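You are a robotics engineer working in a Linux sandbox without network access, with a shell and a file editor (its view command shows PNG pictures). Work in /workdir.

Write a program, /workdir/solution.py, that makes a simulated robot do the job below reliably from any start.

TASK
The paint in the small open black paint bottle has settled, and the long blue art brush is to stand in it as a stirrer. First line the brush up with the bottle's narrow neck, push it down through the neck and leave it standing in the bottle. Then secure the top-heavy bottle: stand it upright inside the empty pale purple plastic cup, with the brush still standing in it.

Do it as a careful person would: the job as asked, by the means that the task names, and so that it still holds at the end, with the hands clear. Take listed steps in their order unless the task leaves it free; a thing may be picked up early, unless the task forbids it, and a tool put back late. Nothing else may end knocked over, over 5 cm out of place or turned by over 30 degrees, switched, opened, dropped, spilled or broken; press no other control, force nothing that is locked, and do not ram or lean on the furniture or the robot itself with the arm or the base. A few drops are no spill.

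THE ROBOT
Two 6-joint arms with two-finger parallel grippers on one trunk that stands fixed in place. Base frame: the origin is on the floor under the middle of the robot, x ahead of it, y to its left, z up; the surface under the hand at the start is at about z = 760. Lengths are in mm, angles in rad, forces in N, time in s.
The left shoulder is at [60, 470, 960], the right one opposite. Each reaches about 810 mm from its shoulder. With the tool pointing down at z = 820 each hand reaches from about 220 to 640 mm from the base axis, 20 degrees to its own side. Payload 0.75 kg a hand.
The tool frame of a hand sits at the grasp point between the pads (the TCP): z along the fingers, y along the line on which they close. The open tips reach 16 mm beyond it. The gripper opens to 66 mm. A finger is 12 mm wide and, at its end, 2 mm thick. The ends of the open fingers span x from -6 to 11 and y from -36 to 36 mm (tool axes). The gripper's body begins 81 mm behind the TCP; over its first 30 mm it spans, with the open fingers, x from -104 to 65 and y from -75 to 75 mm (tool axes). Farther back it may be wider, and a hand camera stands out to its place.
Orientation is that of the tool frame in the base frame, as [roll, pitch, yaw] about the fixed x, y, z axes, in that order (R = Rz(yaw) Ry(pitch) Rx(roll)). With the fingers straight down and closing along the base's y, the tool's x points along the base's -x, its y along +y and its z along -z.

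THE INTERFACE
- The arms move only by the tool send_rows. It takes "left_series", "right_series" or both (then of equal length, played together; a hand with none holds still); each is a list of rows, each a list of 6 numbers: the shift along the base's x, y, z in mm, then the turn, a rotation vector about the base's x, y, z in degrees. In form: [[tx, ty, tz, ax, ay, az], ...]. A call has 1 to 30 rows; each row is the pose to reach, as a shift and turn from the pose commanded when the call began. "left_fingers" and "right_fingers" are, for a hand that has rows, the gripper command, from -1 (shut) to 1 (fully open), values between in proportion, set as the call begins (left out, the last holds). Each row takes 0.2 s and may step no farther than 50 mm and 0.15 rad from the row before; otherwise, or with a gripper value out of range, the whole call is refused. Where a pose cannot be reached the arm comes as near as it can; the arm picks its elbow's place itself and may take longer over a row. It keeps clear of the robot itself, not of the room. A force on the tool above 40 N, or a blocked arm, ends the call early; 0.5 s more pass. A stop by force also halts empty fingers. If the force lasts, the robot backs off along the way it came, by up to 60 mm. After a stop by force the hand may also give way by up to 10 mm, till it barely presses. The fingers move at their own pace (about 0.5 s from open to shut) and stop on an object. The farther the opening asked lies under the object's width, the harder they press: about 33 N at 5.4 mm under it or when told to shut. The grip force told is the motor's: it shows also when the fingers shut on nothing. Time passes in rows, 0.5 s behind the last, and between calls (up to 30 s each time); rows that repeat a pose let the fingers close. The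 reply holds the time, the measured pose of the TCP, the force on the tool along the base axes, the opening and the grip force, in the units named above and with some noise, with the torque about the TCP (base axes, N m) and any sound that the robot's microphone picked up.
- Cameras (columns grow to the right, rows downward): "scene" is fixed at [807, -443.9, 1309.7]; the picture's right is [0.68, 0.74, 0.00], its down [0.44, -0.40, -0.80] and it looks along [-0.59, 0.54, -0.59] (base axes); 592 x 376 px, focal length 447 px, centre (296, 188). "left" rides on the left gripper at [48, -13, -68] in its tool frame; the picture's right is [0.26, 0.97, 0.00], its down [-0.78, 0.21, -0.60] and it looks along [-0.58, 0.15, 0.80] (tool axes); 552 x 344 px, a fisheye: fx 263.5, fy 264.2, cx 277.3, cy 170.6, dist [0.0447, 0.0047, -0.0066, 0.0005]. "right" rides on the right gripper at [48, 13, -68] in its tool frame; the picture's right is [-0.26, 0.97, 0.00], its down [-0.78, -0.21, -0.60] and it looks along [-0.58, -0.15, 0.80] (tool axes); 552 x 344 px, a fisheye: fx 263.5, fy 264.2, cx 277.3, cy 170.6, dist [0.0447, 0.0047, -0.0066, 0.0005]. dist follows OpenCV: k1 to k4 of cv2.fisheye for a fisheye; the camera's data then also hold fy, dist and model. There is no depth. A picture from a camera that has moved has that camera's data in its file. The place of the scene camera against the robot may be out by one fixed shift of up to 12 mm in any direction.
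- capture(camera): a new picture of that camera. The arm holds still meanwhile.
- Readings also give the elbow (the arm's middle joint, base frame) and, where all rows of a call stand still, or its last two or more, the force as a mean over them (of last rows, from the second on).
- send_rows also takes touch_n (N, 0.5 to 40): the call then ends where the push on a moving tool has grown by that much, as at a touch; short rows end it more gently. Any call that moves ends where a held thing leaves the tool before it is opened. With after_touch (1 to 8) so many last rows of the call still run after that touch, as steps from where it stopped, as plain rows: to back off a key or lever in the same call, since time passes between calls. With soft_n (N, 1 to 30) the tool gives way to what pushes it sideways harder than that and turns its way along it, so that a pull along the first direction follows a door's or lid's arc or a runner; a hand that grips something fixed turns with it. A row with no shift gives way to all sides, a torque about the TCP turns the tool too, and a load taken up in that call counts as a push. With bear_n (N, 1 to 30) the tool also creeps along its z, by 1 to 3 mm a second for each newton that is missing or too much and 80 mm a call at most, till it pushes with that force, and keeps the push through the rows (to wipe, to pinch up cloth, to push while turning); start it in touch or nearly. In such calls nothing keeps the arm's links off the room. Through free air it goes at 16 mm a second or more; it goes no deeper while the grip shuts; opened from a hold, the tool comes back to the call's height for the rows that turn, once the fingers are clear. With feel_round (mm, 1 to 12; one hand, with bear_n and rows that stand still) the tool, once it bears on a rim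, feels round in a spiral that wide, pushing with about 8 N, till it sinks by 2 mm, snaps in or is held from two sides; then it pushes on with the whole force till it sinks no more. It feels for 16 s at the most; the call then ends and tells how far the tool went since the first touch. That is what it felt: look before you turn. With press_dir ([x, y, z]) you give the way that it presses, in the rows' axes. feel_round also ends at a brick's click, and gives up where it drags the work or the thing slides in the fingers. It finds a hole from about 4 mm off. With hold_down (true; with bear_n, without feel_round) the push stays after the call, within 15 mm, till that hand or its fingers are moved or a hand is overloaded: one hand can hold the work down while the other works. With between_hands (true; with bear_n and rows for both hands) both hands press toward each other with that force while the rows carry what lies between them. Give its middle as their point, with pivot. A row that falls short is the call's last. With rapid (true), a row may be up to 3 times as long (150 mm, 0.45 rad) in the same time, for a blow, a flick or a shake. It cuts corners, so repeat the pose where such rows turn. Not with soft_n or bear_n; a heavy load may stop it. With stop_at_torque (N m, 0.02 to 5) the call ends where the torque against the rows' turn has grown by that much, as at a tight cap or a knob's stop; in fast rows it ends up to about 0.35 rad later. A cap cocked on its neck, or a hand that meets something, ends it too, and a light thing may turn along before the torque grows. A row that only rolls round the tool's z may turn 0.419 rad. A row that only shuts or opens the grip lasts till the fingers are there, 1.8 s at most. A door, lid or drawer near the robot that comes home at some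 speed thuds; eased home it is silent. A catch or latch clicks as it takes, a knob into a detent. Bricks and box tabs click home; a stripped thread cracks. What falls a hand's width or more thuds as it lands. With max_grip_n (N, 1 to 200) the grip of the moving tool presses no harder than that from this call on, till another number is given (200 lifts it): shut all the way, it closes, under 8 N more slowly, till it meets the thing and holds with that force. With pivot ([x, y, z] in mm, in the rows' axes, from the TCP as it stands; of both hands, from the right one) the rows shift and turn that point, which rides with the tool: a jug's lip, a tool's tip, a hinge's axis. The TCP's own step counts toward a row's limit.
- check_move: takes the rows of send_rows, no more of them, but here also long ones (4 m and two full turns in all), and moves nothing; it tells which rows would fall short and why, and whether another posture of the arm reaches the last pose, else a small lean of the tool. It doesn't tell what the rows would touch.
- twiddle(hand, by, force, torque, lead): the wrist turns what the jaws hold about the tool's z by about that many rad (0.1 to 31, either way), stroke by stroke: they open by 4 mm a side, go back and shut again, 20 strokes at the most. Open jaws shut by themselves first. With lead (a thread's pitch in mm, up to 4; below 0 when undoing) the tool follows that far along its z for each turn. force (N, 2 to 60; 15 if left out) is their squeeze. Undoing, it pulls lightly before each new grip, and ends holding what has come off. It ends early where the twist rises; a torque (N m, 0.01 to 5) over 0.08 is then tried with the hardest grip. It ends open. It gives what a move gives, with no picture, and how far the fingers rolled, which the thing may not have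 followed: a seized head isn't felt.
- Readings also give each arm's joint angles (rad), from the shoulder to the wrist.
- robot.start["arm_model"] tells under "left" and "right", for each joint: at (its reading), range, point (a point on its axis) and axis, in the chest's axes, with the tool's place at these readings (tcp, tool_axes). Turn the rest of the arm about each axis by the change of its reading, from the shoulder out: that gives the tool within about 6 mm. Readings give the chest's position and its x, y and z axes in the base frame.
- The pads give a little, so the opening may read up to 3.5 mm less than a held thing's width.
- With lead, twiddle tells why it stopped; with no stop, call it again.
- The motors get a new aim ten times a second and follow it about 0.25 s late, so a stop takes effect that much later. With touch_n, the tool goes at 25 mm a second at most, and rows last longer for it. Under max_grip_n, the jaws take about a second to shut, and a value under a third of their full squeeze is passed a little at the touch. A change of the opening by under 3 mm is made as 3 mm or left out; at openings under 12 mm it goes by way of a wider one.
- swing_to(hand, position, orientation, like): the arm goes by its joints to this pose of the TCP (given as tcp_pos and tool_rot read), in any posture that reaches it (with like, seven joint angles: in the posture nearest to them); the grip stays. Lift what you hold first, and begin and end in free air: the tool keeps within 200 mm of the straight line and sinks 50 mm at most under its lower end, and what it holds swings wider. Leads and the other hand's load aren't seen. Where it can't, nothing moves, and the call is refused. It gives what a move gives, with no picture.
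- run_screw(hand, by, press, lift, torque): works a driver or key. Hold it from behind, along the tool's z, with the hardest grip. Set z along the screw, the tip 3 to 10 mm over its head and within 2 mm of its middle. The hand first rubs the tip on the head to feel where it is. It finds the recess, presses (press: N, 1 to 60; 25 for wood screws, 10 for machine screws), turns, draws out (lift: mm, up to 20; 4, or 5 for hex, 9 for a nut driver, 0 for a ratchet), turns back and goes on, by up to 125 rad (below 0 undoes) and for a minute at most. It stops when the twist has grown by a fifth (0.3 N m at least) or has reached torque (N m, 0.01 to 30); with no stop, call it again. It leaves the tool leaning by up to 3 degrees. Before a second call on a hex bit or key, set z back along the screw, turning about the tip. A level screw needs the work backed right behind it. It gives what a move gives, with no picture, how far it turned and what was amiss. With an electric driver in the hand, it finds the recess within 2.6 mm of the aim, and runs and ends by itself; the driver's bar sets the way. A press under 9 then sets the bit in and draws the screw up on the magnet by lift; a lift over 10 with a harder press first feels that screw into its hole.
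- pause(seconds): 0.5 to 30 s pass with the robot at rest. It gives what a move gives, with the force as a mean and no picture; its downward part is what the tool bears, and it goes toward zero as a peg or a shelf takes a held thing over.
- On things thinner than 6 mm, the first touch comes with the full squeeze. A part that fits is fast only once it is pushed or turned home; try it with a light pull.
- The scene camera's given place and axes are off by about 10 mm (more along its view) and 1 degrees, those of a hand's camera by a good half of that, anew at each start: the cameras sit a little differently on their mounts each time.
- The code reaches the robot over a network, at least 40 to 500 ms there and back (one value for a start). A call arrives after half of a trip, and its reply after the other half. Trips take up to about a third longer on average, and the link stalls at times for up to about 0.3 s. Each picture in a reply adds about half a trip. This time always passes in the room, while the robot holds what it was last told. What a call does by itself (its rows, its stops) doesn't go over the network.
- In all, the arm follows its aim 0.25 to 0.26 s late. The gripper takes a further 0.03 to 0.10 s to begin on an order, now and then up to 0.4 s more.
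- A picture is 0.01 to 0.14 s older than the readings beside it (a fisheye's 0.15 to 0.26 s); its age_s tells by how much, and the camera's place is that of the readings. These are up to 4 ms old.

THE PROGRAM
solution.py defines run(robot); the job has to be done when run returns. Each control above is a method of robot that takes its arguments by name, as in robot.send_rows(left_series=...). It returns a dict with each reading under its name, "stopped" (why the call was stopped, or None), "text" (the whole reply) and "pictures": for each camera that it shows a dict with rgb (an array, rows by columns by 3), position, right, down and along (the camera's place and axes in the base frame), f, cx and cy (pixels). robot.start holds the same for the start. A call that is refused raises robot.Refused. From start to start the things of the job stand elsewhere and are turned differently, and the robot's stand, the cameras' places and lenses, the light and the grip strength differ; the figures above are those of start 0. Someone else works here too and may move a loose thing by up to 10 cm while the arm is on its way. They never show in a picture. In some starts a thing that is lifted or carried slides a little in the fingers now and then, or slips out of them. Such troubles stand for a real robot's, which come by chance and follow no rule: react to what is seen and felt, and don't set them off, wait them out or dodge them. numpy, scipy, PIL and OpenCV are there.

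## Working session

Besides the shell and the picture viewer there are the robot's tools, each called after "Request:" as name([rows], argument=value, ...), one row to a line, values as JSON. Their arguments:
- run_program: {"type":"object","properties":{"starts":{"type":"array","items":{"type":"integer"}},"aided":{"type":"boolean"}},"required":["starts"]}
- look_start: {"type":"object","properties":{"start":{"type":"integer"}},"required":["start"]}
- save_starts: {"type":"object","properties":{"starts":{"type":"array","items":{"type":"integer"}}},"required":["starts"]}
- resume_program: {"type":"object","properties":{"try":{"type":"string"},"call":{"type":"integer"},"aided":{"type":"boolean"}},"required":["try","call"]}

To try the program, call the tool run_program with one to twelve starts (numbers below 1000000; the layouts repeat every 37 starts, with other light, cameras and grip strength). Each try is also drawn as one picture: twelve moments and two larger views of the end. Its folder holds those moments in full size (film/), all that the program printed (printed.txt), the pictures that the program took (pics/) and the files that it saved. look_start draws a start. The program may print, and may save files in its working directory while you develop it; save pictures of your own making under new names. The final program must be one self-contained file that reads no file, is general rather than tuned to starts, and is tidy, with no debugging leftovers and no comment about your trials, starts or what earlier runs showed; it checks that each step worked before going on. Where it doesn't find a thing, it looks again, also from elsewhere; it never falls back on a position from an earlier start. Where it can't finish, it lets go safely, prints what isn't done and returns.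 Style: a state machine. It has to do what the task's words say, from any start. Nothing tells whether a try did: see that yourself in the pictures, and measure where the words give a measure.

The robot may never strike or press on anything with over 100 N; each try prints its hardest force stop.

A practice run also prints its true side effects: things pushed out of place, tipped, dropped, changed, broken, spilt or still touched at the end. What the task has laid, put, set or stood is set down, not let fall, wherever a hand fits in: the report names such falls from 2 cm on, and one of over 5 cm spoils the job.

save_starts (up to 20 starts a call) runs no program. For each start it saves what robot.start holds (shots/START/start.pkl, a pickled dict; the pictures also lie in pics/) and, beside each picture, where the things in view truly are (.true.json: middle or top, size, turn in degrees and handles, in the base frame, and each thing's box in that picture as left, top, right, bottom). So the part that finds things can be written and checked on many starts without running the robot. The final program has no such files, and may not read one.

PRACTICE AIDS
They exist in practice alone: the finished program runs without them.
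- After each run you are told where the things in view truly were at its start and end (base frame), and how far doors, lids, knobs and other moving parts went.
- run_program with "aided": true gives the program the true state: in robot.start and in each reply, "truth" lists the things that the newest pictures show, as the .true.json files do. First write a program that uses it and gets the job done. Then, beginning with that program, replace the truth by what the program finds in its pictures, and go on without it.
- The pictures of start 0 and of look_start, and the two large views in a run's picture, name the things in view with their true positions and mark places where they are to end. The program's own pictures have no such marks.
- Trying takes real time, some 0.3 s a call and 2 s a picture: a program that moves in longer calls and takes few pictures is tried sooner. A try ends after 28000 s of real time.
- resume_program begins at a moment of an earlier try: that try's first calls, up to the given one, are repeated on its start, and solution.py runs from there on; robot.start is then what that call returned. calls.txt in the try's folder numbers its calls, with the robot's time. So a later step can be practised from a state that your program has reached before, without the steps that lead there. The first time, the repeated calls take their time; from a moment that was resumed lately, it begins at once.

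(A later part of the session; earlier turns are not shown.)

```bash
cd /workdir && cat src/j_job.py
```

```text
# ---------------------------------------------------------------- the job

LOOKOUTS = np.array([(340.0, 110.0, 1070.0), (310.0, 330.0, 1070.0)])
OTHER_LOOKOUTS = np.array([(420.0, 150.0, 1060.0), (300.0, 40.0, 1060.0),
                           (450.0, 240.0, 1080.0), (280.0, 220.0, 1080.0)])
PARKING = np.array([300.0, 430.0, 1110.0])
MOST_SETBACKS, MOST_SHIFTS = 12, 3
AWKWARD = 160.0


class Job:
    """The state machine.  Each state is a method that returns the next state, or None at the end.

    A step that fails raises Setback, which leads to `recover` and from there to a new survey.
    """

    def __init__(self, robot):
        self.robot = robot
        self.arms = {hand: Arm(robot, hand) for hand in HANDS}
        for hand, arm in self.arms.items():
            arm.partner = self.arms[OTHER[hand]]
        self.eyes, self.planner = Eyes(robot, self.arms), Planner()
        self.bottle = self.cup = self.brush = None
        self.holder = self.arms['right']
        self.observer = self.viewpoints = None
        self.target = self.taken_at = self.arm_error = self.shift_plan = None
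        self.room_known = self.brush_stands = self.bottle_at_cup = self.done = False
        self.setbacks = self.setbacks_with_load = self.shifts = 0

    def run(self, state):
        while state:
            try:
                state = state()
            except (Setback, self.robot.Refused, ValueError) as trouble:
                print(f'{state.__name__}: {trouble}')
                self.setbacks += 1
                self.setbacks_with_load += 1
                for hand, arm in self.arms.items():
                    self.planner.shunned[hand].append(arm.joints)
                state = self.recover if self.setbacks <= MOST_SETBACKS + 5 else None
        if self.done:
            print('The brush stands in the bottle, and the bottle stands in the cup.')
        elif self.brush_stands:
            print('Not done: the bottle was not seen to stand in the cup with the brush in it.')
        else:
            print('Not done: the brush does not stand in the bottle, and the bottle is not in the cup.')

    # ------------------------------------------------------------ getting about

    def holds(self, shape):
        return any(thing.shape is shape for thing in self.holder.load)

    def loose_things(self):
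        return [thing for thing in (self.bottle, self.cup, self.brush) if thing and not self.holds(thing.shape)]

    def obstacles(self, arm):
        return np.vstack([thing_balls(self.loose_things()), arm.partner.balls() + [0.0, 0.0, 0.0, 10.0]])

    def travel(self, arm, goal):
        """Swing an arm to a posture, clear of everything known."""
        if np.abs(goal - arm.joints).max() > 0.05:
            route = self.planner.route(arm, goal, self.obstacles(arm))
            if route is None:
                raise Setback(f'the {arm.hand} arm finds no free way')
            for joints in route:
                arm.swing(joints)
            arm.rest()
        arm.haven = arm.tool

    def park(self, arm):
        self.travel(arm, looking_down(arm.hand, PARKING))

    def look_over_table(self, arm):
        """Pictures from a free hand's lookouts, with some more of them after each setback."""
        places = [*LOOKOUTS, *self.planner.random.permutation(OTHER_LOOKOUTS)[:min(self.setbacks, 2)]]
        pairs = []
        for joints in (looking_down(arm.hand, place) for place in places):
            if ball_gaps(arm_balls(arm.hand, joints, WIDE_OPEN), self.obstacles(arm)).min() > 35.0:
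                self.travel(arm, joints)
                pairs.append(self.eyes.look_past_fingers(arm))
        self.park(arm)
        if arm.blank is None:
            self.eyes.calibrate(arm, pairs)
        for wide, shut in pairs:
            wide.fill_from(shut)
        return [wide for wide, _ in pairs]

    # ------------------------------------------------------------ taking hold

    def close_in(self, hand, first, opening, thing, grip_of, distances):
        """Bring a hand to each distance before its grip on a thing, looking after each step."""
        arm = self.holder = self.arms[hand]
        self.park(arm.partner)
        arm.set_fingers(opening)
        self.travel(arm, first)
        approach = Approach(self.eyes, arm, thing, grip_of)
        approach.look(min(32.0 + 4.0 * self.setbacks, 50.0))
        for distance in distances:
            arm.go(backed_off(approach.grip, distance), 12.0, 2.0 + 0.1 * distance)
            approach.look(20.0)
        self.setbacks_with_load = 0
        return approach

    def take_bottle(self, hand, azimuth, pitch, first):
        """Grip the standing bottle by its neck."""
        approach = self.close_in(hand, first, NECK_OPENING, self.bottle,
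                                 lambda found: neck_grip(found.origin, azimuth, pitch), (45.0, 0.0))
        arm = self.holder
        for _ in range(3):
            if (np.abs((approach.grip.place - arm.tool.place) @ arm.tool.axes) < [2.0, 2.0, 4.0]).all():
                break
            arm.go(approach.grip, 6.0, 2.0)
            approach.look(20.0)
        bottle = approach.aim
        riders = [Thing(BRUSH, bottle.at(INNER_FLOOR), bottle.axis)] if self.brush_stands else []
        arm.grip([thing.moved(arm.tool.inverse()) for thing in (bottle, *riders)])
        self.taken_at, self.arm_error = arm.tool, bottle.origin - self.bottle.origin

    def stand_bottle(self, pose):
        """Lower the held bottle until it stands at a tool pose, and let it go."""
        arm = self.holder
        height = arm.touch_down(pose)
        if height is None or height > 9.0:
            raise Setback('the bottle did not come to stand where it should')
        arm.let_go(NECK_OPENING)

    def worth_shifting(self, cost):
        """Whether a step of this cost is so awkward that the bottle had better be moved first."""
        if cost < AWKWARD or self.shifts >= MOST_SHIFTS:
            return False
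        self.shift_plan = self.planner.bottle_shift(self.bottle, self.cup, None if self.brush_stands else self.brush)
        return self.shift_plan[0] < cost + 30.0

    # ------------------------------------------------------------ watching from the side

    def post_observer(self, observer, marks, screens, keep_out=np.zeros((0, 4))):
        """Choose two viewpoints from which a free hand sees the marks, and take it to the first."""
        observer.set_fingers(WIDE_OPEN)
        self.observer = observer
        obstacles = np.vstack([self.obstacles(observer), keep_out])
        self.viewpoints = self.planner.viewpoints(observer, marks, screens, obstacles)
        if self.viewpoints is None:
            raise Setback('there is no place from which to watch')
        self.travel(observer, self.viewpoints[0])

    def watch_holder(self, marks, bystanders):
        """Post the free hand to watch the holder, clear of its way down to the target."""
        arm = self.holder
        low = self.over_target(INNER_FLOOR)
        sweep = postures(arm.hand, [arm.tool, between(arm.tool, low, 0.5), low, backed_off(low, 70.0)])
        sweep = sweep[int(arm.joints[4] < 0.0)]
        holder = arm_balls(arm.hand, sweep[np.isfinite(sweep[:, 0])], WIDE_OPEN)
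        column = thing_balls([thing.moved(pose) for thing in arm.load for pose in (arm.tool, low)])
        screens = np.vstack([holder[:, 2 * len(FINGER_BALLS):].reshape(-1, 4), thing_balls(bystanders)])
        keep_out = np.vstack([holder.reshape(-1, 4), column + [0.0, 0.0, 0.0, 20.0]])
        self.post_observer(arm.partner, marks, screens, keep_out)

    def watch_standing(self, base, bystanders):
        """Unless a hand is watching already, post one to look at a thing with the brush standing in it."""
        if self.viewpoints is None:
            observer = self.arms['left' if base.origin[1] > 0.0 else 'right']
            self.post_observer(observer, base.at(np.arange(10.0, 200.0, 10.0)), thing_balls(bystanders))

    def two_views(self):
        """Pictures from both viewpoints of the observer."""
        first, then = self.eyes.look(self.observer.hand), self.holder.tool
        self.viewpoints.reverse()
        self.travel(self.observer, self.viewpoints[0])
        if self.holder.load:
            first.drift = then @ self.holder.tool.inverse()
        return [first, self.eyes.look(self.observer.hand)]

    def observe(self, base):
        """Measure the held thing against the one it goes into, which becomes `target` in the holder's frame.

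        Gives the offset between their feet and the held thing's tilt.
        """
        arm = self.holder
        held = arm.load[0].moved(arm.tool)
        below_fingers = -np.inf, (arm.tool.place - held.origin) @ held.axis - (22.0 if held.shape is BRUSH else 14.0)
        guess = held.moved(Pose(base.origin - self.target.origin))
        seen_base, seen = measure(self.two_views(), base, guess, below_fingers)
        if norm(flat(seen_base.origin - base.origin)) > 35.0:
            raise Setback(f'the {base.shape.name} has moved')
        fix = arm.tool.inverse() @ arm.tool.turned(turn_between(held.axis, seen.axis), arm.tool.place)
        arm.load = [thing.moved(fix) for thing in arm.load]
        offset = seen.origin - seen_base.origin
        self.target = base.moved(Pose(arm.tool.apply(arm.load[0].origin) - offset - base.origin))
        return offset, norm(turn_between(seen.axis, UP))

    def see_brush_in(self, base, floor):
        """Check that the brush stands on a floor inside a thing and comes out at the height of the neck."""
        views = self.two_views()
        guess = Thing(BRUSH, base.at(floor), UP)
        seen_base, brush = measure(views, base, guess, (NECK_TOP + 6.0, np.inf))
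        brush = brush.moved(Pose(base.origin - seen_base.origin))
        at_neck = brush.at((base.at(NECK_TOP) - brush.origin)[2] / brush.axis[2])
        if (norm(flat(at_neck - base.origin)) > 0.4 * base.shape.widest or brush.origin[2] > TABLE + 25.0
                or brush.axis[2] < 0.96):
            raise Setback(f'the brush does not stand in the {base.shape.name}')
        self.brush = brush
        return views, at_neck + seen_base.origin - base.origin

    def over_target(self, height):
        return upright(self.holder.tool, self.holder.load[0], self.target.at(height))

    def ease_down(self, height):
        """Lower the held thing to a height over the target, turning the wrist to keep its foot on the axis.

        Gives how far the foot is then beside that point and over it.
        """
        arm = self.holder
        wrist, foot = arm.tool.apply([0.0, 0.0, -HAND_LENGTH]), arm.tool.apply(arm.load[0].origin)
        lever = np.cross(np.eye(3), foot - wrist).T[:2]
        goal = arm.tool.turned(np.linalg.pinv(lever) @ (self.target.origin - foot)[:2], wrist)
        arm.move(goal.shifted((self.target.at(height) - goal.apply(arm.load[0].origin))[2] * UP), 5.0)
        miss = arm.tool.apply(arm.load[0].origin) - self.target.at(height)
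        return norm(flat(miss)), miss[2]

    # ------------------------------------------------------------ states: finding the things

    def survey(self):
        """Look over the table from several places, find the things, and choose the next step."""
        self.viewpoints, views = None, []
        for arm in self.arms.values():
            if not arm.load:
                if not self.holds(BOTTLE):
                    self.park(arm.partner)
                views += self.look_over_table(arm)
        views.append(self.eyes.look('scene'))
        wanted = [shape for shape in (CUP, BOTTLE, BRUSH)
                  if not self.holds(shape) and not (shape is BRUSH and self.brush_stands)]
        found = find_on_table(views, wanted)
        if CUP not in found:
            raise Setback('the cup is not to be seen')
        self.cup = found[CUP]
        if self.holds(BOTTLE):
            return self.carry_bottle
        if self.bottle_at_cup and not (BOTTLE in found and 40.0 < norm(found[BOTTLE].origin - self.cup.origin) < 200.0):
            self.bottle = Thing(BOTTLE, self.cup.at(CUP_FLOOR), UP)
            self.brush = Thing(BRUSH, self.bottle.at(INNER_FLOOR), UP)
            return self.check_end
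        if BOTTLE not in found:
            raise Setback('the bottle is not to be seen standing')
        self.bottle, self.bottle_at_cup = found[BOTTLE], False
        if self.holds(BRUSH):
            return self.line_up if self.setbacks_with_load < 3 else self.lay_brush_down
        if not self.room_known:
            if BRUSH not in found:
                raise Setback('the brush is not to be seen')
            self.planner.room, self.room_known = Room(views, found.values()), True
        self.brush = found.get(BRUSH, Thing(BRUSH, self.bottle.at(INNER_FLOOR), UP))
        return self.pick_brush if BRUSH in found else self.check_brush

    def shift_bottle(self):
        """Stand the bottle a little way off, where the rest of the job is within reach."""
        self.shifts += 1
        _, place, (_, hand, azimuth, pitch, end, first) = self.shift_plan
        self.take_bottle(hand, azimuth, pitch, first)
        arm = self.holder
        arm.go(arm.tool.shifted(LOW_CARRY * UP), 6.0, 3.0)
        pose = upright(arm.tool, arm.load[0], place + self.arm_error, end)
        arm.go(pose.shifted(LOW_CARRY * UP), 8.0)
        self.taken_at = pose
        self.stand_bottle(pose)
        self.bottle = Thing(BOTTLE, place, UP)
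        return self.survey

    # ------------------------------------------------------------ states: the brush goes into the bottle

    def pick_brush(self):
        grips = self.planner.brush_grips(self.brush, thing_balls([self.bottle, self.cup]))
        cost, hand, grip, first = self.planner.brush_pick(grips, self.brush, self.bottle, self.cup)
        if self.worth_shifting(cost):
            return self.shift_bottle
        if not np.isfinite(cost):
            raise Setback('no hand can take the brush to the bottle')
        approach = self.close_in(hand, first, BRUSH_OPENING, self.brush,
                                 lambda found: brush_grip(found, *grip), (50.0, 22.0))
        arm = self.holder
        if arm.touch_down(approach.grip) is None:
            raise Setback('the fingers did not reach the table')
        arm.set_fingers(16.0)
        arm.move(arm.tool.shifted(-(3.0 + 10.0 * abs(grip[3])) * UP))
        held = approach.aim.moved(approach.grip.inverse())
        held.origin += np.array([PAD_X, 0.0, TIP_Z - BRUSH_LYING]) - held.at(grip[0])
        arm.grip([held])
        self.taken_at = arm.tool
        arm.go(arm.tool.shifted(130.0 * UP), 15.0, 20.0)
        return self.line_up

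    def line_up(self):
        """Hold the brush upright with its tip just over the middle of the neck."""
        arm = self.holder
        cost, joints = self.planner.brush_hover(arm.hand, arm.tool, arm.load[0], self.bottle,
                                                thing_balls([self.bottle, self.cup]))
        if not np.isfinite(cost):
            raise Setback('with this grip the brush does not reach the bottle')
        self.park(arm.partner)
        self.travel(arm, joints[0])
        self.target = self.bottle
        arm.go(self.over_target(NECK_TOP + 40.0))
        self.watch_holder(self.bottle.at(np.r_[10:100:10, 150:260:12]), [self.cup])
        for _ in range(5):
            offset, tilt = self.observe(self.bottle)
            if norm(flat(offset)) < 4.0 and tilt < 0.04 and offset[2] < NECK_TOP + 26.0:
                return self.push_down
            if offset[2] < NECK_TOP + 10.0:
                arm.go(arm.tool.shifted((NECK_TOP + 20.0 - offset[2]) * UP), 10.0)
            arm.go(self.over_target(NECK_TOP + 16.0), 10.0, 2.0)
        raise Setback('the brush does not settle over the neck')

    def push_down(self):
        """Push the brush through the neck and down to the floor of the bottle, and let it go."""
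        arm = self.holder
        for height in (9.0, 7.0, 6.0, 5.5, 5.0):
            if self.ease_down(NECK_TOP + height)[0] < 1.2 and height < 8.0:
                break
        for height in (-3.0, -10.0, -18.0, -28.0):
            if self.ease_down(NECK_TOP + height)[1] > 6.0:
                raise Setback('the brush is held up at the neck')
        arm.rest()
        offset, _ = self.observe(self.bottle)
        if norm(flat(offset)) > 7.0 or offset[2] > NECK_TOP - 10.0:
            raise Setback('the brush is not in the neck')
        height = arm.touch_down(self.over_target(INNER_FLOOR))
        if height is not None and height > 12.0:
            raise Setback('the brush is held up on its way down')
        arm.let_go(WIDE_OPEN)
        self.brush = Thing(BRUSH, self.bottle.at(INNER_FLOOR), UP)
        return self.check_brush

    def check_brush(self):
        self.brush_stands = False
        self.watch_standing(self.bottle, [self.cup])
        self.see_brush_in(self.bottle, INNER_FLOOR)
        self.brush_stands = True
        return self.lift_bottle

    # ------------------------------------------------------------ states: the bottle goes into the cup

    def lift_bottle(self):
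        cost, hand, azimuth, pitch, _, first = self.planner.bottle_carry(
            self.bottle, self.cup.at(CUP_FLOOR), CUP_HOVER, [self.cup])
        if self.worth_shifting(cost):
            return self.shift_bottle
        if not np.isfinite(cost):
            raise Setback('no hand can take the bottle to the cup')
        self.take_bottle(hand, azimuth, pitch, first)
        return self.carry_bottle

    def carry_bottle(self):
        """Hold the bottle upright just over the middle of the cup."""
        arm = self.holder
        arm.go(arm.tool.shifted((self.taken_at.place[2] + CUP_HOVER - arm.tool.place[2]) * UP), 10.0)
        cost, end = self.planner.bottle_way(arm.hand, arm.joints, arm.load[0], self.cup.at(CUP_FLOOR), CUP_HOVER, [])
        if not np.isfinite(cost):
            raise Setback('with this grip the bottle does not reach the cup')
        self.target = self.cup.moved(Pose(self.arm_error))
        arm.go(upright(arm.tool, arm.load[0], self.target.at(CUP_HOVER), end), 12.0)
        arm.haven, self.bottle_at_cup = arm.tool, True
        self.watch_holder(self.cup.at(np.arange(10.0, 180.0, 10.0)), [])
        for _ in range(5):
            offset, tilt = self.observe(self.cup)
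            if norm(flat(offset)) < 5.0 and tilt < 0.05:
                return self.lower_bottle
            arm.go(self.over_target(CUP.high + 14.0), 10.0, 2.0)
        raise Setback('the bottle does not settle over the cup')

    def lower_bottle(self):
        self.holder.go(self.over_target(CUP.high + 7.0), 6.0, 2.5)
        self.stand_bottle(self.over_target(CUP_FLOOR))
        self.bottle = Thing(BOTTLE, self.cup.at(CUP_FLOOR), UP)
        self.brush = Thing(BRUSH, self.bottle.at(INNER_FLOOR), UP)
        return self.check_end

    def check_end(self):
        """Check that the neck stands over the middle of the cup with the brush in it."""
        self.watch_standing(self.cup, [])
        views, at_neck = self.see_brush_in(self.cup, CUP_FLOOR + INNER_FLOOR)
        foot = flat(at_neck) + (TABLE + CUP_FLOOR) * UP
        if max(likeness(view, BOTTLE, foot[None], UP, (CUP.high, np.inf))[0] for view in views) < 0.35:
            raise Setback('the bottle does not show in the cup')
        self.done = True
        return self.finish

    # ------------------------------------------------------------ states: setbacks and the end

    def recover(self):
        """Bring the hands back into free air, and start again from what is to be seen."""
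        if self.brush_stands and self.holds(BRUSH) and not self.holds(BOTTLE):
            return self.push_brush_back
        for arm in self.arms.values():
            arm.withdraw()
        giving_up = self.done or self.setbacks > MOST_SETBACKS
        if self.holds(BOTTLE) and (giving_up or self.setbacks_with_load > 1 or not self.brush_stands):
            return self.put_bottle_back
        if giving_up:
            return self.lay_brush_down if self.holds(BRUSH) else self.finish
        return self.survey

    def push_brush_back(self):
        """The bottle has slipped and the fingers have shut on the brush: push it down again before letting go."""
        arm = self.holder
        arm.touch_down(arm.tool.shifted((self.taken_at.place - arm.tool.place)[2] * UP))
        arm.let_go(NECK_OPENING)
        return self.recover

    def put_bottle_back(self):
        arm = self.holder
        self.park(arm.partner)
        arm.go(self.taken_at.shifted((arm.tool.place - self.taken_at.place)[2] * UP), 12.0)
        self.bottle_at_cup = False
        self.stand_bottle(self.taken_at)
        return self.recover

    def lay_brush_down(self):
        """Lay the brush down where it was taken, or as near there as the other things allow."""
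        arm = self.holder
        shifts = [distance * heading(azimuth) for distance in (0.0, 30.0, 60.0) for azimuth in AZIMUTHS[::4]]
        poses = [self.taken_at.shifted(shift) for shift in shifts]
        obstacles = thing_balls(self.loose_things())
        costs, joints = self.planner.rate(arm.hand, [[pose.shifted(110.0 * UP), pose] for pose in poses], obstacles,
                                          BRUSH_OPENING)
        gaps = np.array([ball_gaps(thing_balls([self.brush.moved(Pose(shift))]), obstacles).min() for shift in shifts])
        best = np.argmin(costs + 0.5 * norm(np.array(shifts)) + 20.0 * np.maximum(20.0 - gaps, 0.0))
        if not np.isfinite(costs[best]):
            raise Setback('there is no room to lay the brush down')
        self.park(arm.partner)
        self.travel(arm, joints[best, 0])
        arm.touch_down(poses[best])
        arm.let_go(BRUSH_OPENING)
        return self.recover

    def finish(self):
        for arm in (self.holder.partner, self.holder):
            self.park(arm)
        return None


def run(robot):
    job = Job(robot)
    job.run(job.survey)
```

```bash
cd /workdir && cat src/a_head.py src/h_eyes.py src/i_plans.py
```

```text
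"""Stand the blue brush in the open paint bottle, then stand the bottle in the purple cup.

One hand works while the other carries its camera round the work.  The arm readings are
too coarse for the narrow neck, so every close step is steered by the outlines of the
brush, the bottle and the cup, fitted to the pictures.  Lengths are in mm, angles in rad.
"""
import copy
import itertools

import cv2
import numpy as np
from scipy.ndimage import binary_opening, distance_transform_edt, map_coordinates, maximum_filter
from scipy.sparse.csgraph import dijkstra
from scipy.spatial.transform import Rotation

TABLE = 760.0
UP = np.array([0.0, 0.0, 1.0])
HANDS = ('right', 'left')
OTHER = {'right': 'left', 'left': 'right'}
SIDE = {'right': 1.0, 'left': -1.0}


# ---------------------------------------------------------------- geometry

def norm(v):
    return np.linalg.norm(v, axis=-1)


def unit(v):
    v = np.asarray(v, float)
    return v / np.maximum(norm(v), 1e-12)[..., None]


def flat(v):
    return np.asarray(v, float) * [1.0, 1.0, 0.0]


def heading(angle):
    return np.stack([np.cos(angle), np.sin(angle), 0.0 * np.asarray(angle)], -1)


def bearing(v):
    return np.arctan2(v[..., 1], v[..., 0])


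def turn(vector):
    return cv2.Rodrigues(np.asarray(vector, float))[0]


def turn_vector(matrix):
    return Rotation.from_matrix(matrix).as_rotvec()


def turn_between(a, b):
    """The shortest turn that takes direction a to direction b, as a rotation vector."""
    cross = np.cross(a, b)
    return unit(cross) * np.arctan2(norm(cross), a @ b)


def smooth_step(x, low, high):
    return np.clip((x - low) / (high - low), 0.0, 1.0)


class Pose:
    """A rigid frame: its place and its axes (as columns)."""

    def __init__(self, place=(0.0, 0.0, 0.0), axes=None):
        self.place = np.array(place, float)
        self.axes = np.eye(3) if axes is None else np.array(axes, float)

    def __matmul__(self, other):
        return Pose(self.apply(other.place), self.axes @ other.axes)

    def apply(self, points):
        return np.asarray(points, float) @ self.axes.T + self.place

    def inverse(self):
        return Pose(-self.place @ self.axes, self.axes.T)

    def shifted(self, shift):
        return Pose(self.place + shift, self.axes)

    def turned(self, vector, about):
        matrix = turn(vector)
        return Pose(about + matrix @ (self.place - about), matrix @ self.axes)


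# ---------------------------------------------------------------- looking

class Eyes:
    """Takes pictures and finds things in them."""

    def __init__(self, robot, arms):
        self.robot, self.arms, self.wood = robot, arms, {}
        pictures = robot.start['pictures']
        for hand, arm in arms.items():
            arm.nominal_mount = arm.mount = arm.tool.inverse() @ View(pictures[hand]).given

    def look(self, camera):
        picture = self.robot.capture(camera=camera)['pictures'][camera]
        view = View(picture, self.wood.get(camera))
        self.wood[camera] = view.wood
        if camera in self.arms:
            arm = self.arms[camera]
            view.tool, view.opening = view.given @ arm.nominal_mount.inverse(), arm.opening
            self.place_camera(view, arm)
        return view

    @staticmethod
    def place_camera(view, arm):
        view.given = view.pose = view.tool @ arm.mount
        view.pivot, view.slack = view.tool.place, (10.0, 0.06)
        view.mask(finger_cover(view, view.tool, view.opening))

    def look_past_fingers(self, arm):
        """A hand's picture with its fingers wide open, and one that shows what they hide."""
        arm.set_fingers(0.0)
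        shut = self.look(arm.hand)
        arm.set_fingers(WIDE_OPEN)
        return self.look(arm.hand), shut

    def calibrate(self, arm, pairs):
        """Find a hand's camera in the tool frame from the open fingers in pairs of pictures."""
        for wide, _ in pairs:
            wide.mask()
        arm.mount, agreement = fit_mount([wide for wide, _ in pairs], arm.nominal_mount)
        if agreement < 0.5:
            raise Setback(f'the {arm.hand} camera does not show its fingers clearly')
        arm.blank = copy.copy(pairs[0][0])
        arm.blank.tool = Pose()
        for view in (arm.blank, *itertools.chain(*pairs)):
            self.place_camera(view, arm)


def agreed_place(views, shape):
    """The place of a shape on the table on which most pictures agree, and its sighting in each; or None."""
    finds = [(number, sighting(view, rough, may_turn=True))
             for number, view in enumerate(views) for rough in search_table(view, shape)]
    finds = [(number, seen, seen.moved(views[number].pose))
             for number, seen in sorted(finds, key=lambda find: find[1].score) if seen.score > 0.25]
    best, best_score = None, 0.55
    for _, _, thing in finds:
        group = {number: (seen, placed) for number, seen, placed in finds
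                 if norm(placed.middle - thing.middle) < 60.0 and abs(placed.axis @ thing.axis) > 0.95}
        score = sum(seen.score ** 2 for seen, _ in group.values()) ** 0.5
        if score >= best_score:
            best, best_score = (thing, group), score
    if best is None:
        return None
    thing, group = best
    if sum(seen.score * seen.taper * (placed.axis @ thing.axis) for seen, placed in group.values()) < 0.0:
        thing = thing.reversed()
    return thing.on_table(), {number: seen if placed.axis @ thing.axis > 0.0 else seen.reversed()
                              for number, (seen, placed) in group.items()}


def find_on_table(views, shapes):
    """Those of the shapes that the pictures show on the table, each mapped to its thing."""
    things, sightings = [], {}
    for found in filter(None, (agreed_place(views, shape) for shape in shapes)):
        sightings.update({(number, len(things)): seen for number, seen in found[1].items()})
        things.append(found[0])
    if things:
        fit(views, things, sightings)
    return {thing.shape: thing for thing in things}


def spot(view, guess, spread, tilt, extent=WHOLE, screens=()):
    """A thing's sighting in one picture near where it is expected, or None."""
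    heights = np.arange(max(extent[0], -60.0), min(extent[1], 300.0), 2.0)
    heights = heights[view.sees(guess.at(heights))]
    if np.sum(guess.shape.radius(heights) > 0.0) < 10:
        return None
    extent = heights[0], heights[-1]
    finds = [sighting(view, rough, extent, screens=screens)
             for rough in (guess, *search_near(view, guess, spread, tilt, extent))]
    best = max(finds, key=lambda seen: seen.score * seen.support
               / (spread ** 2 + norm(view.pose.apply(seen.middle) - guess.middle) ** 2))
    return best if best.score > 0.15 else None


def measure(views, base, other=None, extent=WHOLE, spread=45.0):
    """Fit a thing that stands on the table, and another that is in it or over it, to close pictures.

    The other is sought by its heights within `extent`.  The pictures' cameras are moved into
    one frame with both things.  Gives the things found.
    """
    things, sightings = [base.copy(True)] + ([other.copy(False)] if other else []), {}
    for number, view in enumerate(views):
        for index, thing in enumerate(things):
            if index:
                screen = sightings[number, 0].moved(view.pose)
                guess = thing.moved(view.drift.shifted(screen.middle - base.middle))
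                seen = spot(view, guess, 45.0, 0.3, extent, [screen])
            else:
                seen = spot(view, thing, spread, 0.12)
            if seen is None:
                raise Setback(f'the {thing.shape.name} is not where it was expected')
            sightings[number, index] = seen
    fit(views, things, sightings)
    for thing in things:
        if thing.support < 0.33:
            raise Setback(f'the pictures do not agree on the {thing.shape.name}')
    return things


class Approach:
    """A hand's way to its grip on a thing that stands on the table, steered by the hand's own camera.

    `error` is how the hand lies off its readings: a shift, and a turn about the TCP.  `grip` and
    `aim` are the tool pose to reach and the thing, both in the frame of those readings.
    """

    def __init__(self, eyes, arm, thing, grip_of):
        self.eyes, self.arm, self.thing, self.grip_of = eyes, arm, thing, grip_of
        self.error = self.grip = self.aim = None

    def look(self, leeway):
        """Find the thing anew, within `leeway` mm of where it was."""
        view = self.eyes.look(self.arm.hand)
        if self.error:
            view.pivot, view.slack = view.tool.place + self.error.place, (2.5, 0.012)
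            view.given = view.pose = Pose(view.pivot, self.error.axes @ view.tool.axes) @ self.arm.mount
        found, = measure([view], self.thing, spread=15.0 if self.error else 45.0)
        shift = flat(found.middle - self.thing.middle)
        if norm(shift - 0.4 * (shift @ found.axis) * found.axis) > leeway:
            raise Setback(f'the {found.shape.name} has moved')
        truly, wanted = view.pose @ self.arm.mount.inverse(), self.grip_of(found)
        self.thing, self.error = found, Pose(truly.place - view.tool.place, truly.axes @ view.tool.axes.T)
        self.grip = Pose(wanted.place - self.error.place, self.error.axes.T @ wanted.axes)
        self.aim = found.moved(self.grip @ wanted.inverse())
# ---------------------------------------------------------------- choosing poses and ways

NECK_TOP, INNER_FLOOR = BOTTLE.high, 4.0
BRUSH_HOVER, CUP_HOVER, LOW_CARRY = NECK_TOP + 55.0, CUP.high + 28.0, 16.0
NECK_GRIP = np.array([9.0, 0.0, 5.0])
NECK_GRIP_HEIGHT = 84.0
AZIMUTHS = np.radians(np.arange(-180.0, 180.0, 10.0))


def brush_grip(brush, height, lean, side, roll):
    """The tool pose that pinches a lying brush `height` mm from its tip, the lower fingertip on the table.

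    The hand leans along the brush by `lean` and across it by `roll`; `side` 1 has its camera toward the tip.
    """
    axes = turn(roll * brush.axis) @ aimed(bearing(brush.axis), np.pi / 2 + lean) * [side, side, 1.0]
    corners = np.array(list(itertools.product((8.0, -1.5), (-BRUSH_OPENING / 2, BRUSH_OPENING / 2), (TIP_Z,))))
    place = flat(brush.at(height) - axes @ [PAD_X, 0.0, TIP_Z - BRUSH_LYING / 2])
    return Pose(place + (TABLE - (corners @ axes[2]).min()) * UP, axes)


def brush_approach(brush, grip):
    """The poses that lead to a grip on the brush.  From the first, the hand's camera sees both ends of the handle."""
    ends = grip.inverse().apply(brush.at(np.array([BRUSH.low, BRUSH.high])))
    aside = max(ends[:, 0].max() - 25.0, 0.0) * brush.axis / (brush.axis @ grip.axes[:, 0])
    return [backed_off(grip, 90.0).shifted(aside), backed_off(grip, 45.0), grip]


def neck_grip(foot, azimuth, pitch):
    """The tool pose that holds a bottle by its neck, with the lower edge of the pads just over its shoulder."""
    axes = aimed(azimuth, pitch)
    return Pose(foot + NECK_GRIP_HEIGHT * UP - axes @ NECK_GRIP, axes)


def neck_approach(foot, azimuth, pitch, rise):
    """The poses that lead to a grip on the neck.  From the first, `rise` mm higher, the whole bottle is in view."""
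    grip = neck_grip(foot, azimuth, pitch)
    lookout = neck_grip(foot - 100.0 * heading(azimuth) + rise * UP, azimuth, 0.42 + rise / 210.0)
    return [lookout, backed_off(grip, 45.0), grip]


def upright(tool, held, foot, azimuth=None):
    """The tool pose that stands a held thing (tool frame) upright on a point, turned to an azimuth if given."""
    axes = turn(turn_between(tool.axes @ held.axis, UP)) @ tool.axes
    if azimuth is not None:
        axes = about(2, azimuth - bearing(axes[:, 2])) @ axes
    return Pose(foot - axes @ held.origin, axes)


def looking_down(hand, place):
    """The posture with the fingers straight down at a place (its y counted toward the hand's own side)."""
    return postures(hand, [Pose(place * [1.0, -SIDE[hand], 1.0], aimed(0.0, np.pi / 2))])[0, 0]


def strain(value, easy, tight, limit):
    """A cost that begins where a measure is no longer easy, grows fast once it is tight, and is infinite past limit."""
    share = (value - limit) / (easy - limit)
    return np.interp(share, [0.0, (tight - limit) / (easy - limit), 1.0], [200.0, 35.0, 0.0], left=np.inf)


class Planner:
    """Rates poses by reach and clearance, and finds ways between them.

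    `shunned` lists each arm's postures in which something went wrong.
    """

    def __init__(self):
        self.room = Room([], [])
        self.random = np.random.default_rng(0)
        self.shunned = {hand: [] for hand in HANDS}

    def rate(self, hand, moves, obstacles, opening=WIDE_OPEN, steady=True, way=None):
        """The cost and postures of each move (a list of poses).  What cannot be done costs infinity.

        A `steady` move is steered in straight lines, so its wrist must stay bent the same way.
        """
        joints = postures(hand, [pose for move in moves for pose in move]).reshape(2, len(moves), -1, 6)
        bent = np.abs(joints[..., 4])
        stretch = norm(arm_frames(hand, joints)[2] - shoulder(hand)).max(-1)
        spare = np.minimum(joints - LOWEST, HIGHEST - joints).min((-1, -2))
        cost = (strain(stretch, 520.0, 580.0, 598.0) + strain(bent.max(-1), 1.6, 1.77, 1.81)
                + strain(spare, 0.32 if steady else 0.1, 0.09, 0.035) + 4.0 * np.abs(joints[..., 3]).max(-1))
        if steady:
            cost += strain(bent.min(-1), 0.55, 0.27, 0.18)
            cost[np.abs(np.diff(joints, axis=2)).max((-1, -2), initial=0.0) > 1.6] = np.inf
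        for posture in self.shunned[hand]:
            cost += 35.0 * np.maximum(1.0 - np.abs(joints - posture).max(-1).min(-1) / 0.6, 0.0)
        if way is not None:
            cost[1 - way] = np.inf
        possible = np.isfinite(cost)
        cost[~possible] = np.inf
        gaps = self.room.clearance(arm_balls(hand, joints[possible], opening), obstacles, True).min(-1)
        cost[possible] += 1.4 * strain(gaps, 40.0, 8.0, 2.0)
        best = np.argmin(cost, 0), np.arange(len(moves))
        return cost[best], joints[best]

    def brush_hover(self, hand, tool, held, bottle, obstacles):
        """The cost and postures of the best way to hold the brush over the bottle and push it down."""
        moves = []
        for azimuth in np.r_[AZIMUTHS, AZIMUTHS + np.radians(5.0)]:
            low = upright(tool, held, bottle.at(INNER_FLOOR), azimuth)
            moves.append([low.shifted((BRUSH_HOVER - INNER_FLOOR) * UP), low, backed_off(low, 70.0)])
        cost, joints = self.rate(hand, moves, obstacles, BRUSH_OPENING)
        return cost.min(), joints[np.argmin(cost)]

    def brush_grips(self, brush, obstacles):
        """The (cost, hand, grip, first posture) of each way to hold the brush that can be reached, best first."""
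        holds = list(itertools.product((130.0, 143.0, 156.0, 170.0), np.radians([-30.0, -15.0, 0.0, 12.0, 24.0]),
                                       (1.0, -1.0)))
        grips = [(*hold, roll) for hold in holds for roll in (-0.3, -0.15, 0.0, 0.15, 0.3)]
        moves = [brush_approach(brush, brush_grip(brush, *grip)) for grip in grips]
        height, lean, side, roll = np.transpose(grips)
        unease = 0.02 * (height - 148.0) ** 2 + 60.0 * lean ** 2 + 15.0 * (side < 0.0) + 250.0 * roll ** 2
        unease += 50.0 * np.maximum(-lean * side, 0.0)
        options = []
        for hand in HANDS:
            costs, joints = self.rate(hand, moves, obstacles, BRUSH_OPENING)
            costs += unease
            best = np.argmin(costs.reshape(len(holds), -1), 1) + 5 * np.arange(len(holds))
            options += [(costs[k], hand, grips[k], joints[k, 0]) for k in best if np.isfinite(costs[k])]
        return sorted(options, key=lambda option: option[0])

    def brush_pick(self, grips, brush, bottle, cup):
        """The best of the grips on the brush that reaches the bottle, with the cost of the whole."""
        best = (np.inf, None, None, None)
        for cost, hand, grip, first in grips:
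            if cost < best[0]:
                pose = brush_grip(brush, *grip)
                cost += self.brush_hover(hand, pose, brush.moved(pose.inverse()), bottle, thing_balls([bottle, cup]))[0]
            if cost < best[0]:
                best = (cost, hand, grip, first)
        return best

    def bottle_carry(self, bottle, foot, rise, bystanders):
        """The best (cost, hand, grip azimuth, pitch, end azimuth, first posture) to stand the bottle on a point.

        The bottle is carried `rise` mm over the table.
        """
        options = [(np.inf, None, None, None, None, None)]
        for hand, pitch in itertools.product(HANDS, np.radians([12.0, 20.0])):
            moves = [neck_approach(bottle.origin, azimuth, pitch, high)
                     for azimuth in AZIMUTHS for high in (0.0, 20.0, 40.0)]
            costs, joints = self.rate(hand, [[*move, move[-1].shifted(rise * UP)] for move in moves],
                                      thing_balls(bystanders), NECK_OPENING)
            best = np.argmin(costs.reshape(-1, 3), 1) + 3 * np.arange(len(AZIMUTHS))
            for k in sorted(best[np.isfinite(costs[best])], key=costs.__getitem__)[:6]:
                held = bottle.moved(moves[k][-1].inverse())
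                cost, end = self.bottle_way(hand, joints[k, -1], held, foot, rise, bystanders)
                options.append((costs[k] + cost, hand, AZIMUTHS[k // 3], pitch, end, joints[k, 0]))
        return min(options, key=lambda option: option[0])

    def bottle_way(self, hand, start, held, foot, rise, bystanders):
        """The cost and azimuth of the best way on from a posture that holds the bottle to stand it on a point."""
        tool = tool_pose(hand, start)
        changes = np.radians(np.arange(-60.0, 61.0, 10.0))
        moves = []
        for change in changes:
            low = upright(tool, held, foot, bearing(tool.axes[:, 2]) + change)
            high = low.shifted((TABLE + rise - foot[2]) * UP)
            moves.append([*(between(tool, high, share) for share in np.linspace(0.0, 1.0, 7)),
                          low, backed_off(low, 70.0)])
        others = [thing for thing in bystanders if thing and norm(flat(thing.origin - foot)) > 1.0]
        costs, _ = self.rate(hand, moves, thing_balls(others), NECK_OPENING, way=int(start[4] < 0.0))
        costs += 8.0 * np.abs(changes)
        return costs.min(), bearing(tool.axes[:, 2]) + changes[np.argmin(costs)]

    def bare_spots(self, bottle, bystanders):
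        """Places to which the bottle can be carried low over bare table, the nearest first."""
        shifts = np.array([distance * heading(azimuth)
                           for distance in (35.0, 60.0, 90.0, 130.0) for azimuth in AZIMUTHS[::2]])
        others = thing_balls(bystanders) * [1.0, 1.0, 0.0, 1.0]
        for spot in bottle.origin + shifts:
            way = bottle.origin + np.linspace(0.3, 1.0, 8)[:, None] * (spot - bottle.origin)
            bare, gaps = self.room.bare_around(way), ball_gaps(np.insert(flat(way), 3, BOTTLE.widest, 1), others)
            if bare.min() > 22.0 and bare[-1] > 35.0 and gaps.min() > 20.0 and gaps[-1] > 40.0:
                yield spot

    def bottle_shift(self, bottle, cup, brush):
        """The best (cost, place, carry) to move the bottle so that the rest of the job is within reach.

        `brush` is None if it already stands in the bottle.
        """
        grips = brush and self.brush_grips(brush, thing_balls([cup]))[:24]
        best = (np.inf, None, None)
        for spot in self.bare_spots(bottle, [cup, brush]):
            moved, cost = Thing(BOTTLE, spot, UP), 0.5 * norm(spot - bottle.origin)
            if brush and cost < best[0] and self.brush_pick(grips, brush, moved, cup)[0] + cost < best[0]:
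                cost += self.brush_pick(self.brush_grips(brush, thing_balls([moved, cup])), brush, moved, cup)[0]
            elif brush:
                continue
            if cost < best[0]:
                carry = self.bottle_carry(bottle, spot, LOW_CARRY, [cup, brush])
                cost += carry[0] + self.bottle_carry(moved, cup.at(CUP_FLOOR), CUP_HOVER, [cup])[0]
                best = min(best, (cost, spot, carry), key=lambda option: option[0])
        return best

    def viewpoints(self, arm, marks, screens, obstacles):
        """Two postures, well apart, from which a hand's camera sees the marks past the screens; or None."""
        centre = (marks.min(0) + marks.max(0)) / 2
        slants = [(True, -0.2), (True, -0.05), (True, 0.12), (False, 0.9), (False, 1.05), (False, 1.2)]
        poses = []
        for azimuth, (camera_up, pitch), distance in itertools.product(AZIMUTHS, slants, (190.0, 230.0, 280.0)):
            axes = aimed(azimuth, pitch, camera_up)
            camera = arm.mount.place * [1.0, 0.0, 1.0]
            poses.append(Pose(centre - axes @ (camera + distance * np.array([-np.sin(0.6), 0.0, np.cos(0.6)])), axes))
        costs, joints = self.rate(arm.hand, [[pose] for pose in poses], obstacles + [0.0, 0.0, 0.0, 12.0], steady=False)
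        usable = np.flatnonzero(np.isfinite(costs))
        costs, joints, sights = costs[usable], joints[usable, 0], np.zeros((len(usable), 3))
        for k, pose in enumerate(poses[k] for k in usable):
            eye = pose.apply(arm.mount.place)
            rays = np.insert(eye + np.linspace(0.1, 1.0, 19)[:, None, None] * (marks - eye), 3, 0.0, -1)
            seen = arm.blank.sees(pose.inverse().apply(marks)) & (ball_gaps(rays, screens).min(0) > 0.0)
            sights[k] = centre - eye
            costs[k] += (150.0 * np.mean(~seen) + 0.15 * norm(sights[k])
                         + 60.0 * max(unit(sights[k])[2] + 0.42, 0.0))
        apart = np.abs(np.sin(bearing(sights)[:, None] - bearing(sights)))
        pairs = (costs[:, None] + costs + 120.0 * np.maximum(0.9 - apart, 0.0)
                 + 5.0 * np.abs(joints[:, None] - joints).max(-1, initial=0.0))
        pairs[apart < 0.45] = np.inf
        if not np.isfinite(pairs).any():
            return None
        return [joints[k] for k in np.unravel_index(np.argmin(pairs), pairs.shape)]

    def route(self, arm, goal, obstacles):
        """Postures by which an arm can swing to a goal posture through free air, or None."""
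        def gaps_of(joints):
            return self.room.clearance(arm_balls(arm.hand, joints, arm.opening, arm.load), obstacles)

        ends = np.array([arm.joints, goal])
        end_gaps, end_places = gaps_of(ends), arm_frames(arm.hand, ends)[0]
        shares = np.linspace(0.0, 1.0, 18)[:, None]
        for count in (0, 16, 26, 26, 36):
            stops = ends[0] + np.clip(self.random.uniform(-0.5, 1.5, (200, 1)), 0.0, 1.0) * (ends[1] - ends[0])
            stops += self.random.normal(0.0, [0.2, 0.05, 0.2, 0.2, 0.25, 0.2], (200, 6))
            stops[:, 1] -= self.random.uniform(0.0, 0.6, 200)
            stops = np.clip(stops, LOWEST + 0.07, np.minimum(HIGHEST - 0.07, [9.0, 9.0, 2.6, 9.0, 1.7, 9.0]))
            nodes = np.vstack([ends, stops[gaps_of(stops) > 50.0][:count]])
            first, second = np.triu_indices(len(nodes), 1)
            paths = nodes[first, None] + shares * (nodes[second] - nodes[first])[:, None]
            places = arm_frames(arm.hand, paths)[0]
            wanted = np.minimum(45.0, (end_gaps + 0.25 * norm(places[..., None, :] - end_places)).min(-1))
            short = np.maximum(wanted - gaps_of(paths), 0.0).max(1)
            stray = norm(places - (places[:, :1] + shares * (places[:, -1:] - places[:, :1]))).max(1)
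            sink = places[:, [0, -1], 2].min(1) - places[..., 2].min(1)
            lengths = np.zeros((len(nodes), len(nodes)))
            lengths[first, second] = ((np.abs(paths[:, -1] - paths[:, 0]).max(1) + 0.5 + 0.2 * short)
                                      * (short < (12.0 if count else 4.0)) * (stray < 160.0) * (sink < 35.0))
            distances, onward = dijkstra(lengths, directed=False, indices=1, return_predecessors=True)
            if np.isfinite(distances[0]):
                way = [onward[0]]
                while way[-1] != 1:
                    way.append(onward[way[-1]])
                return nodes[way]
        return None
```

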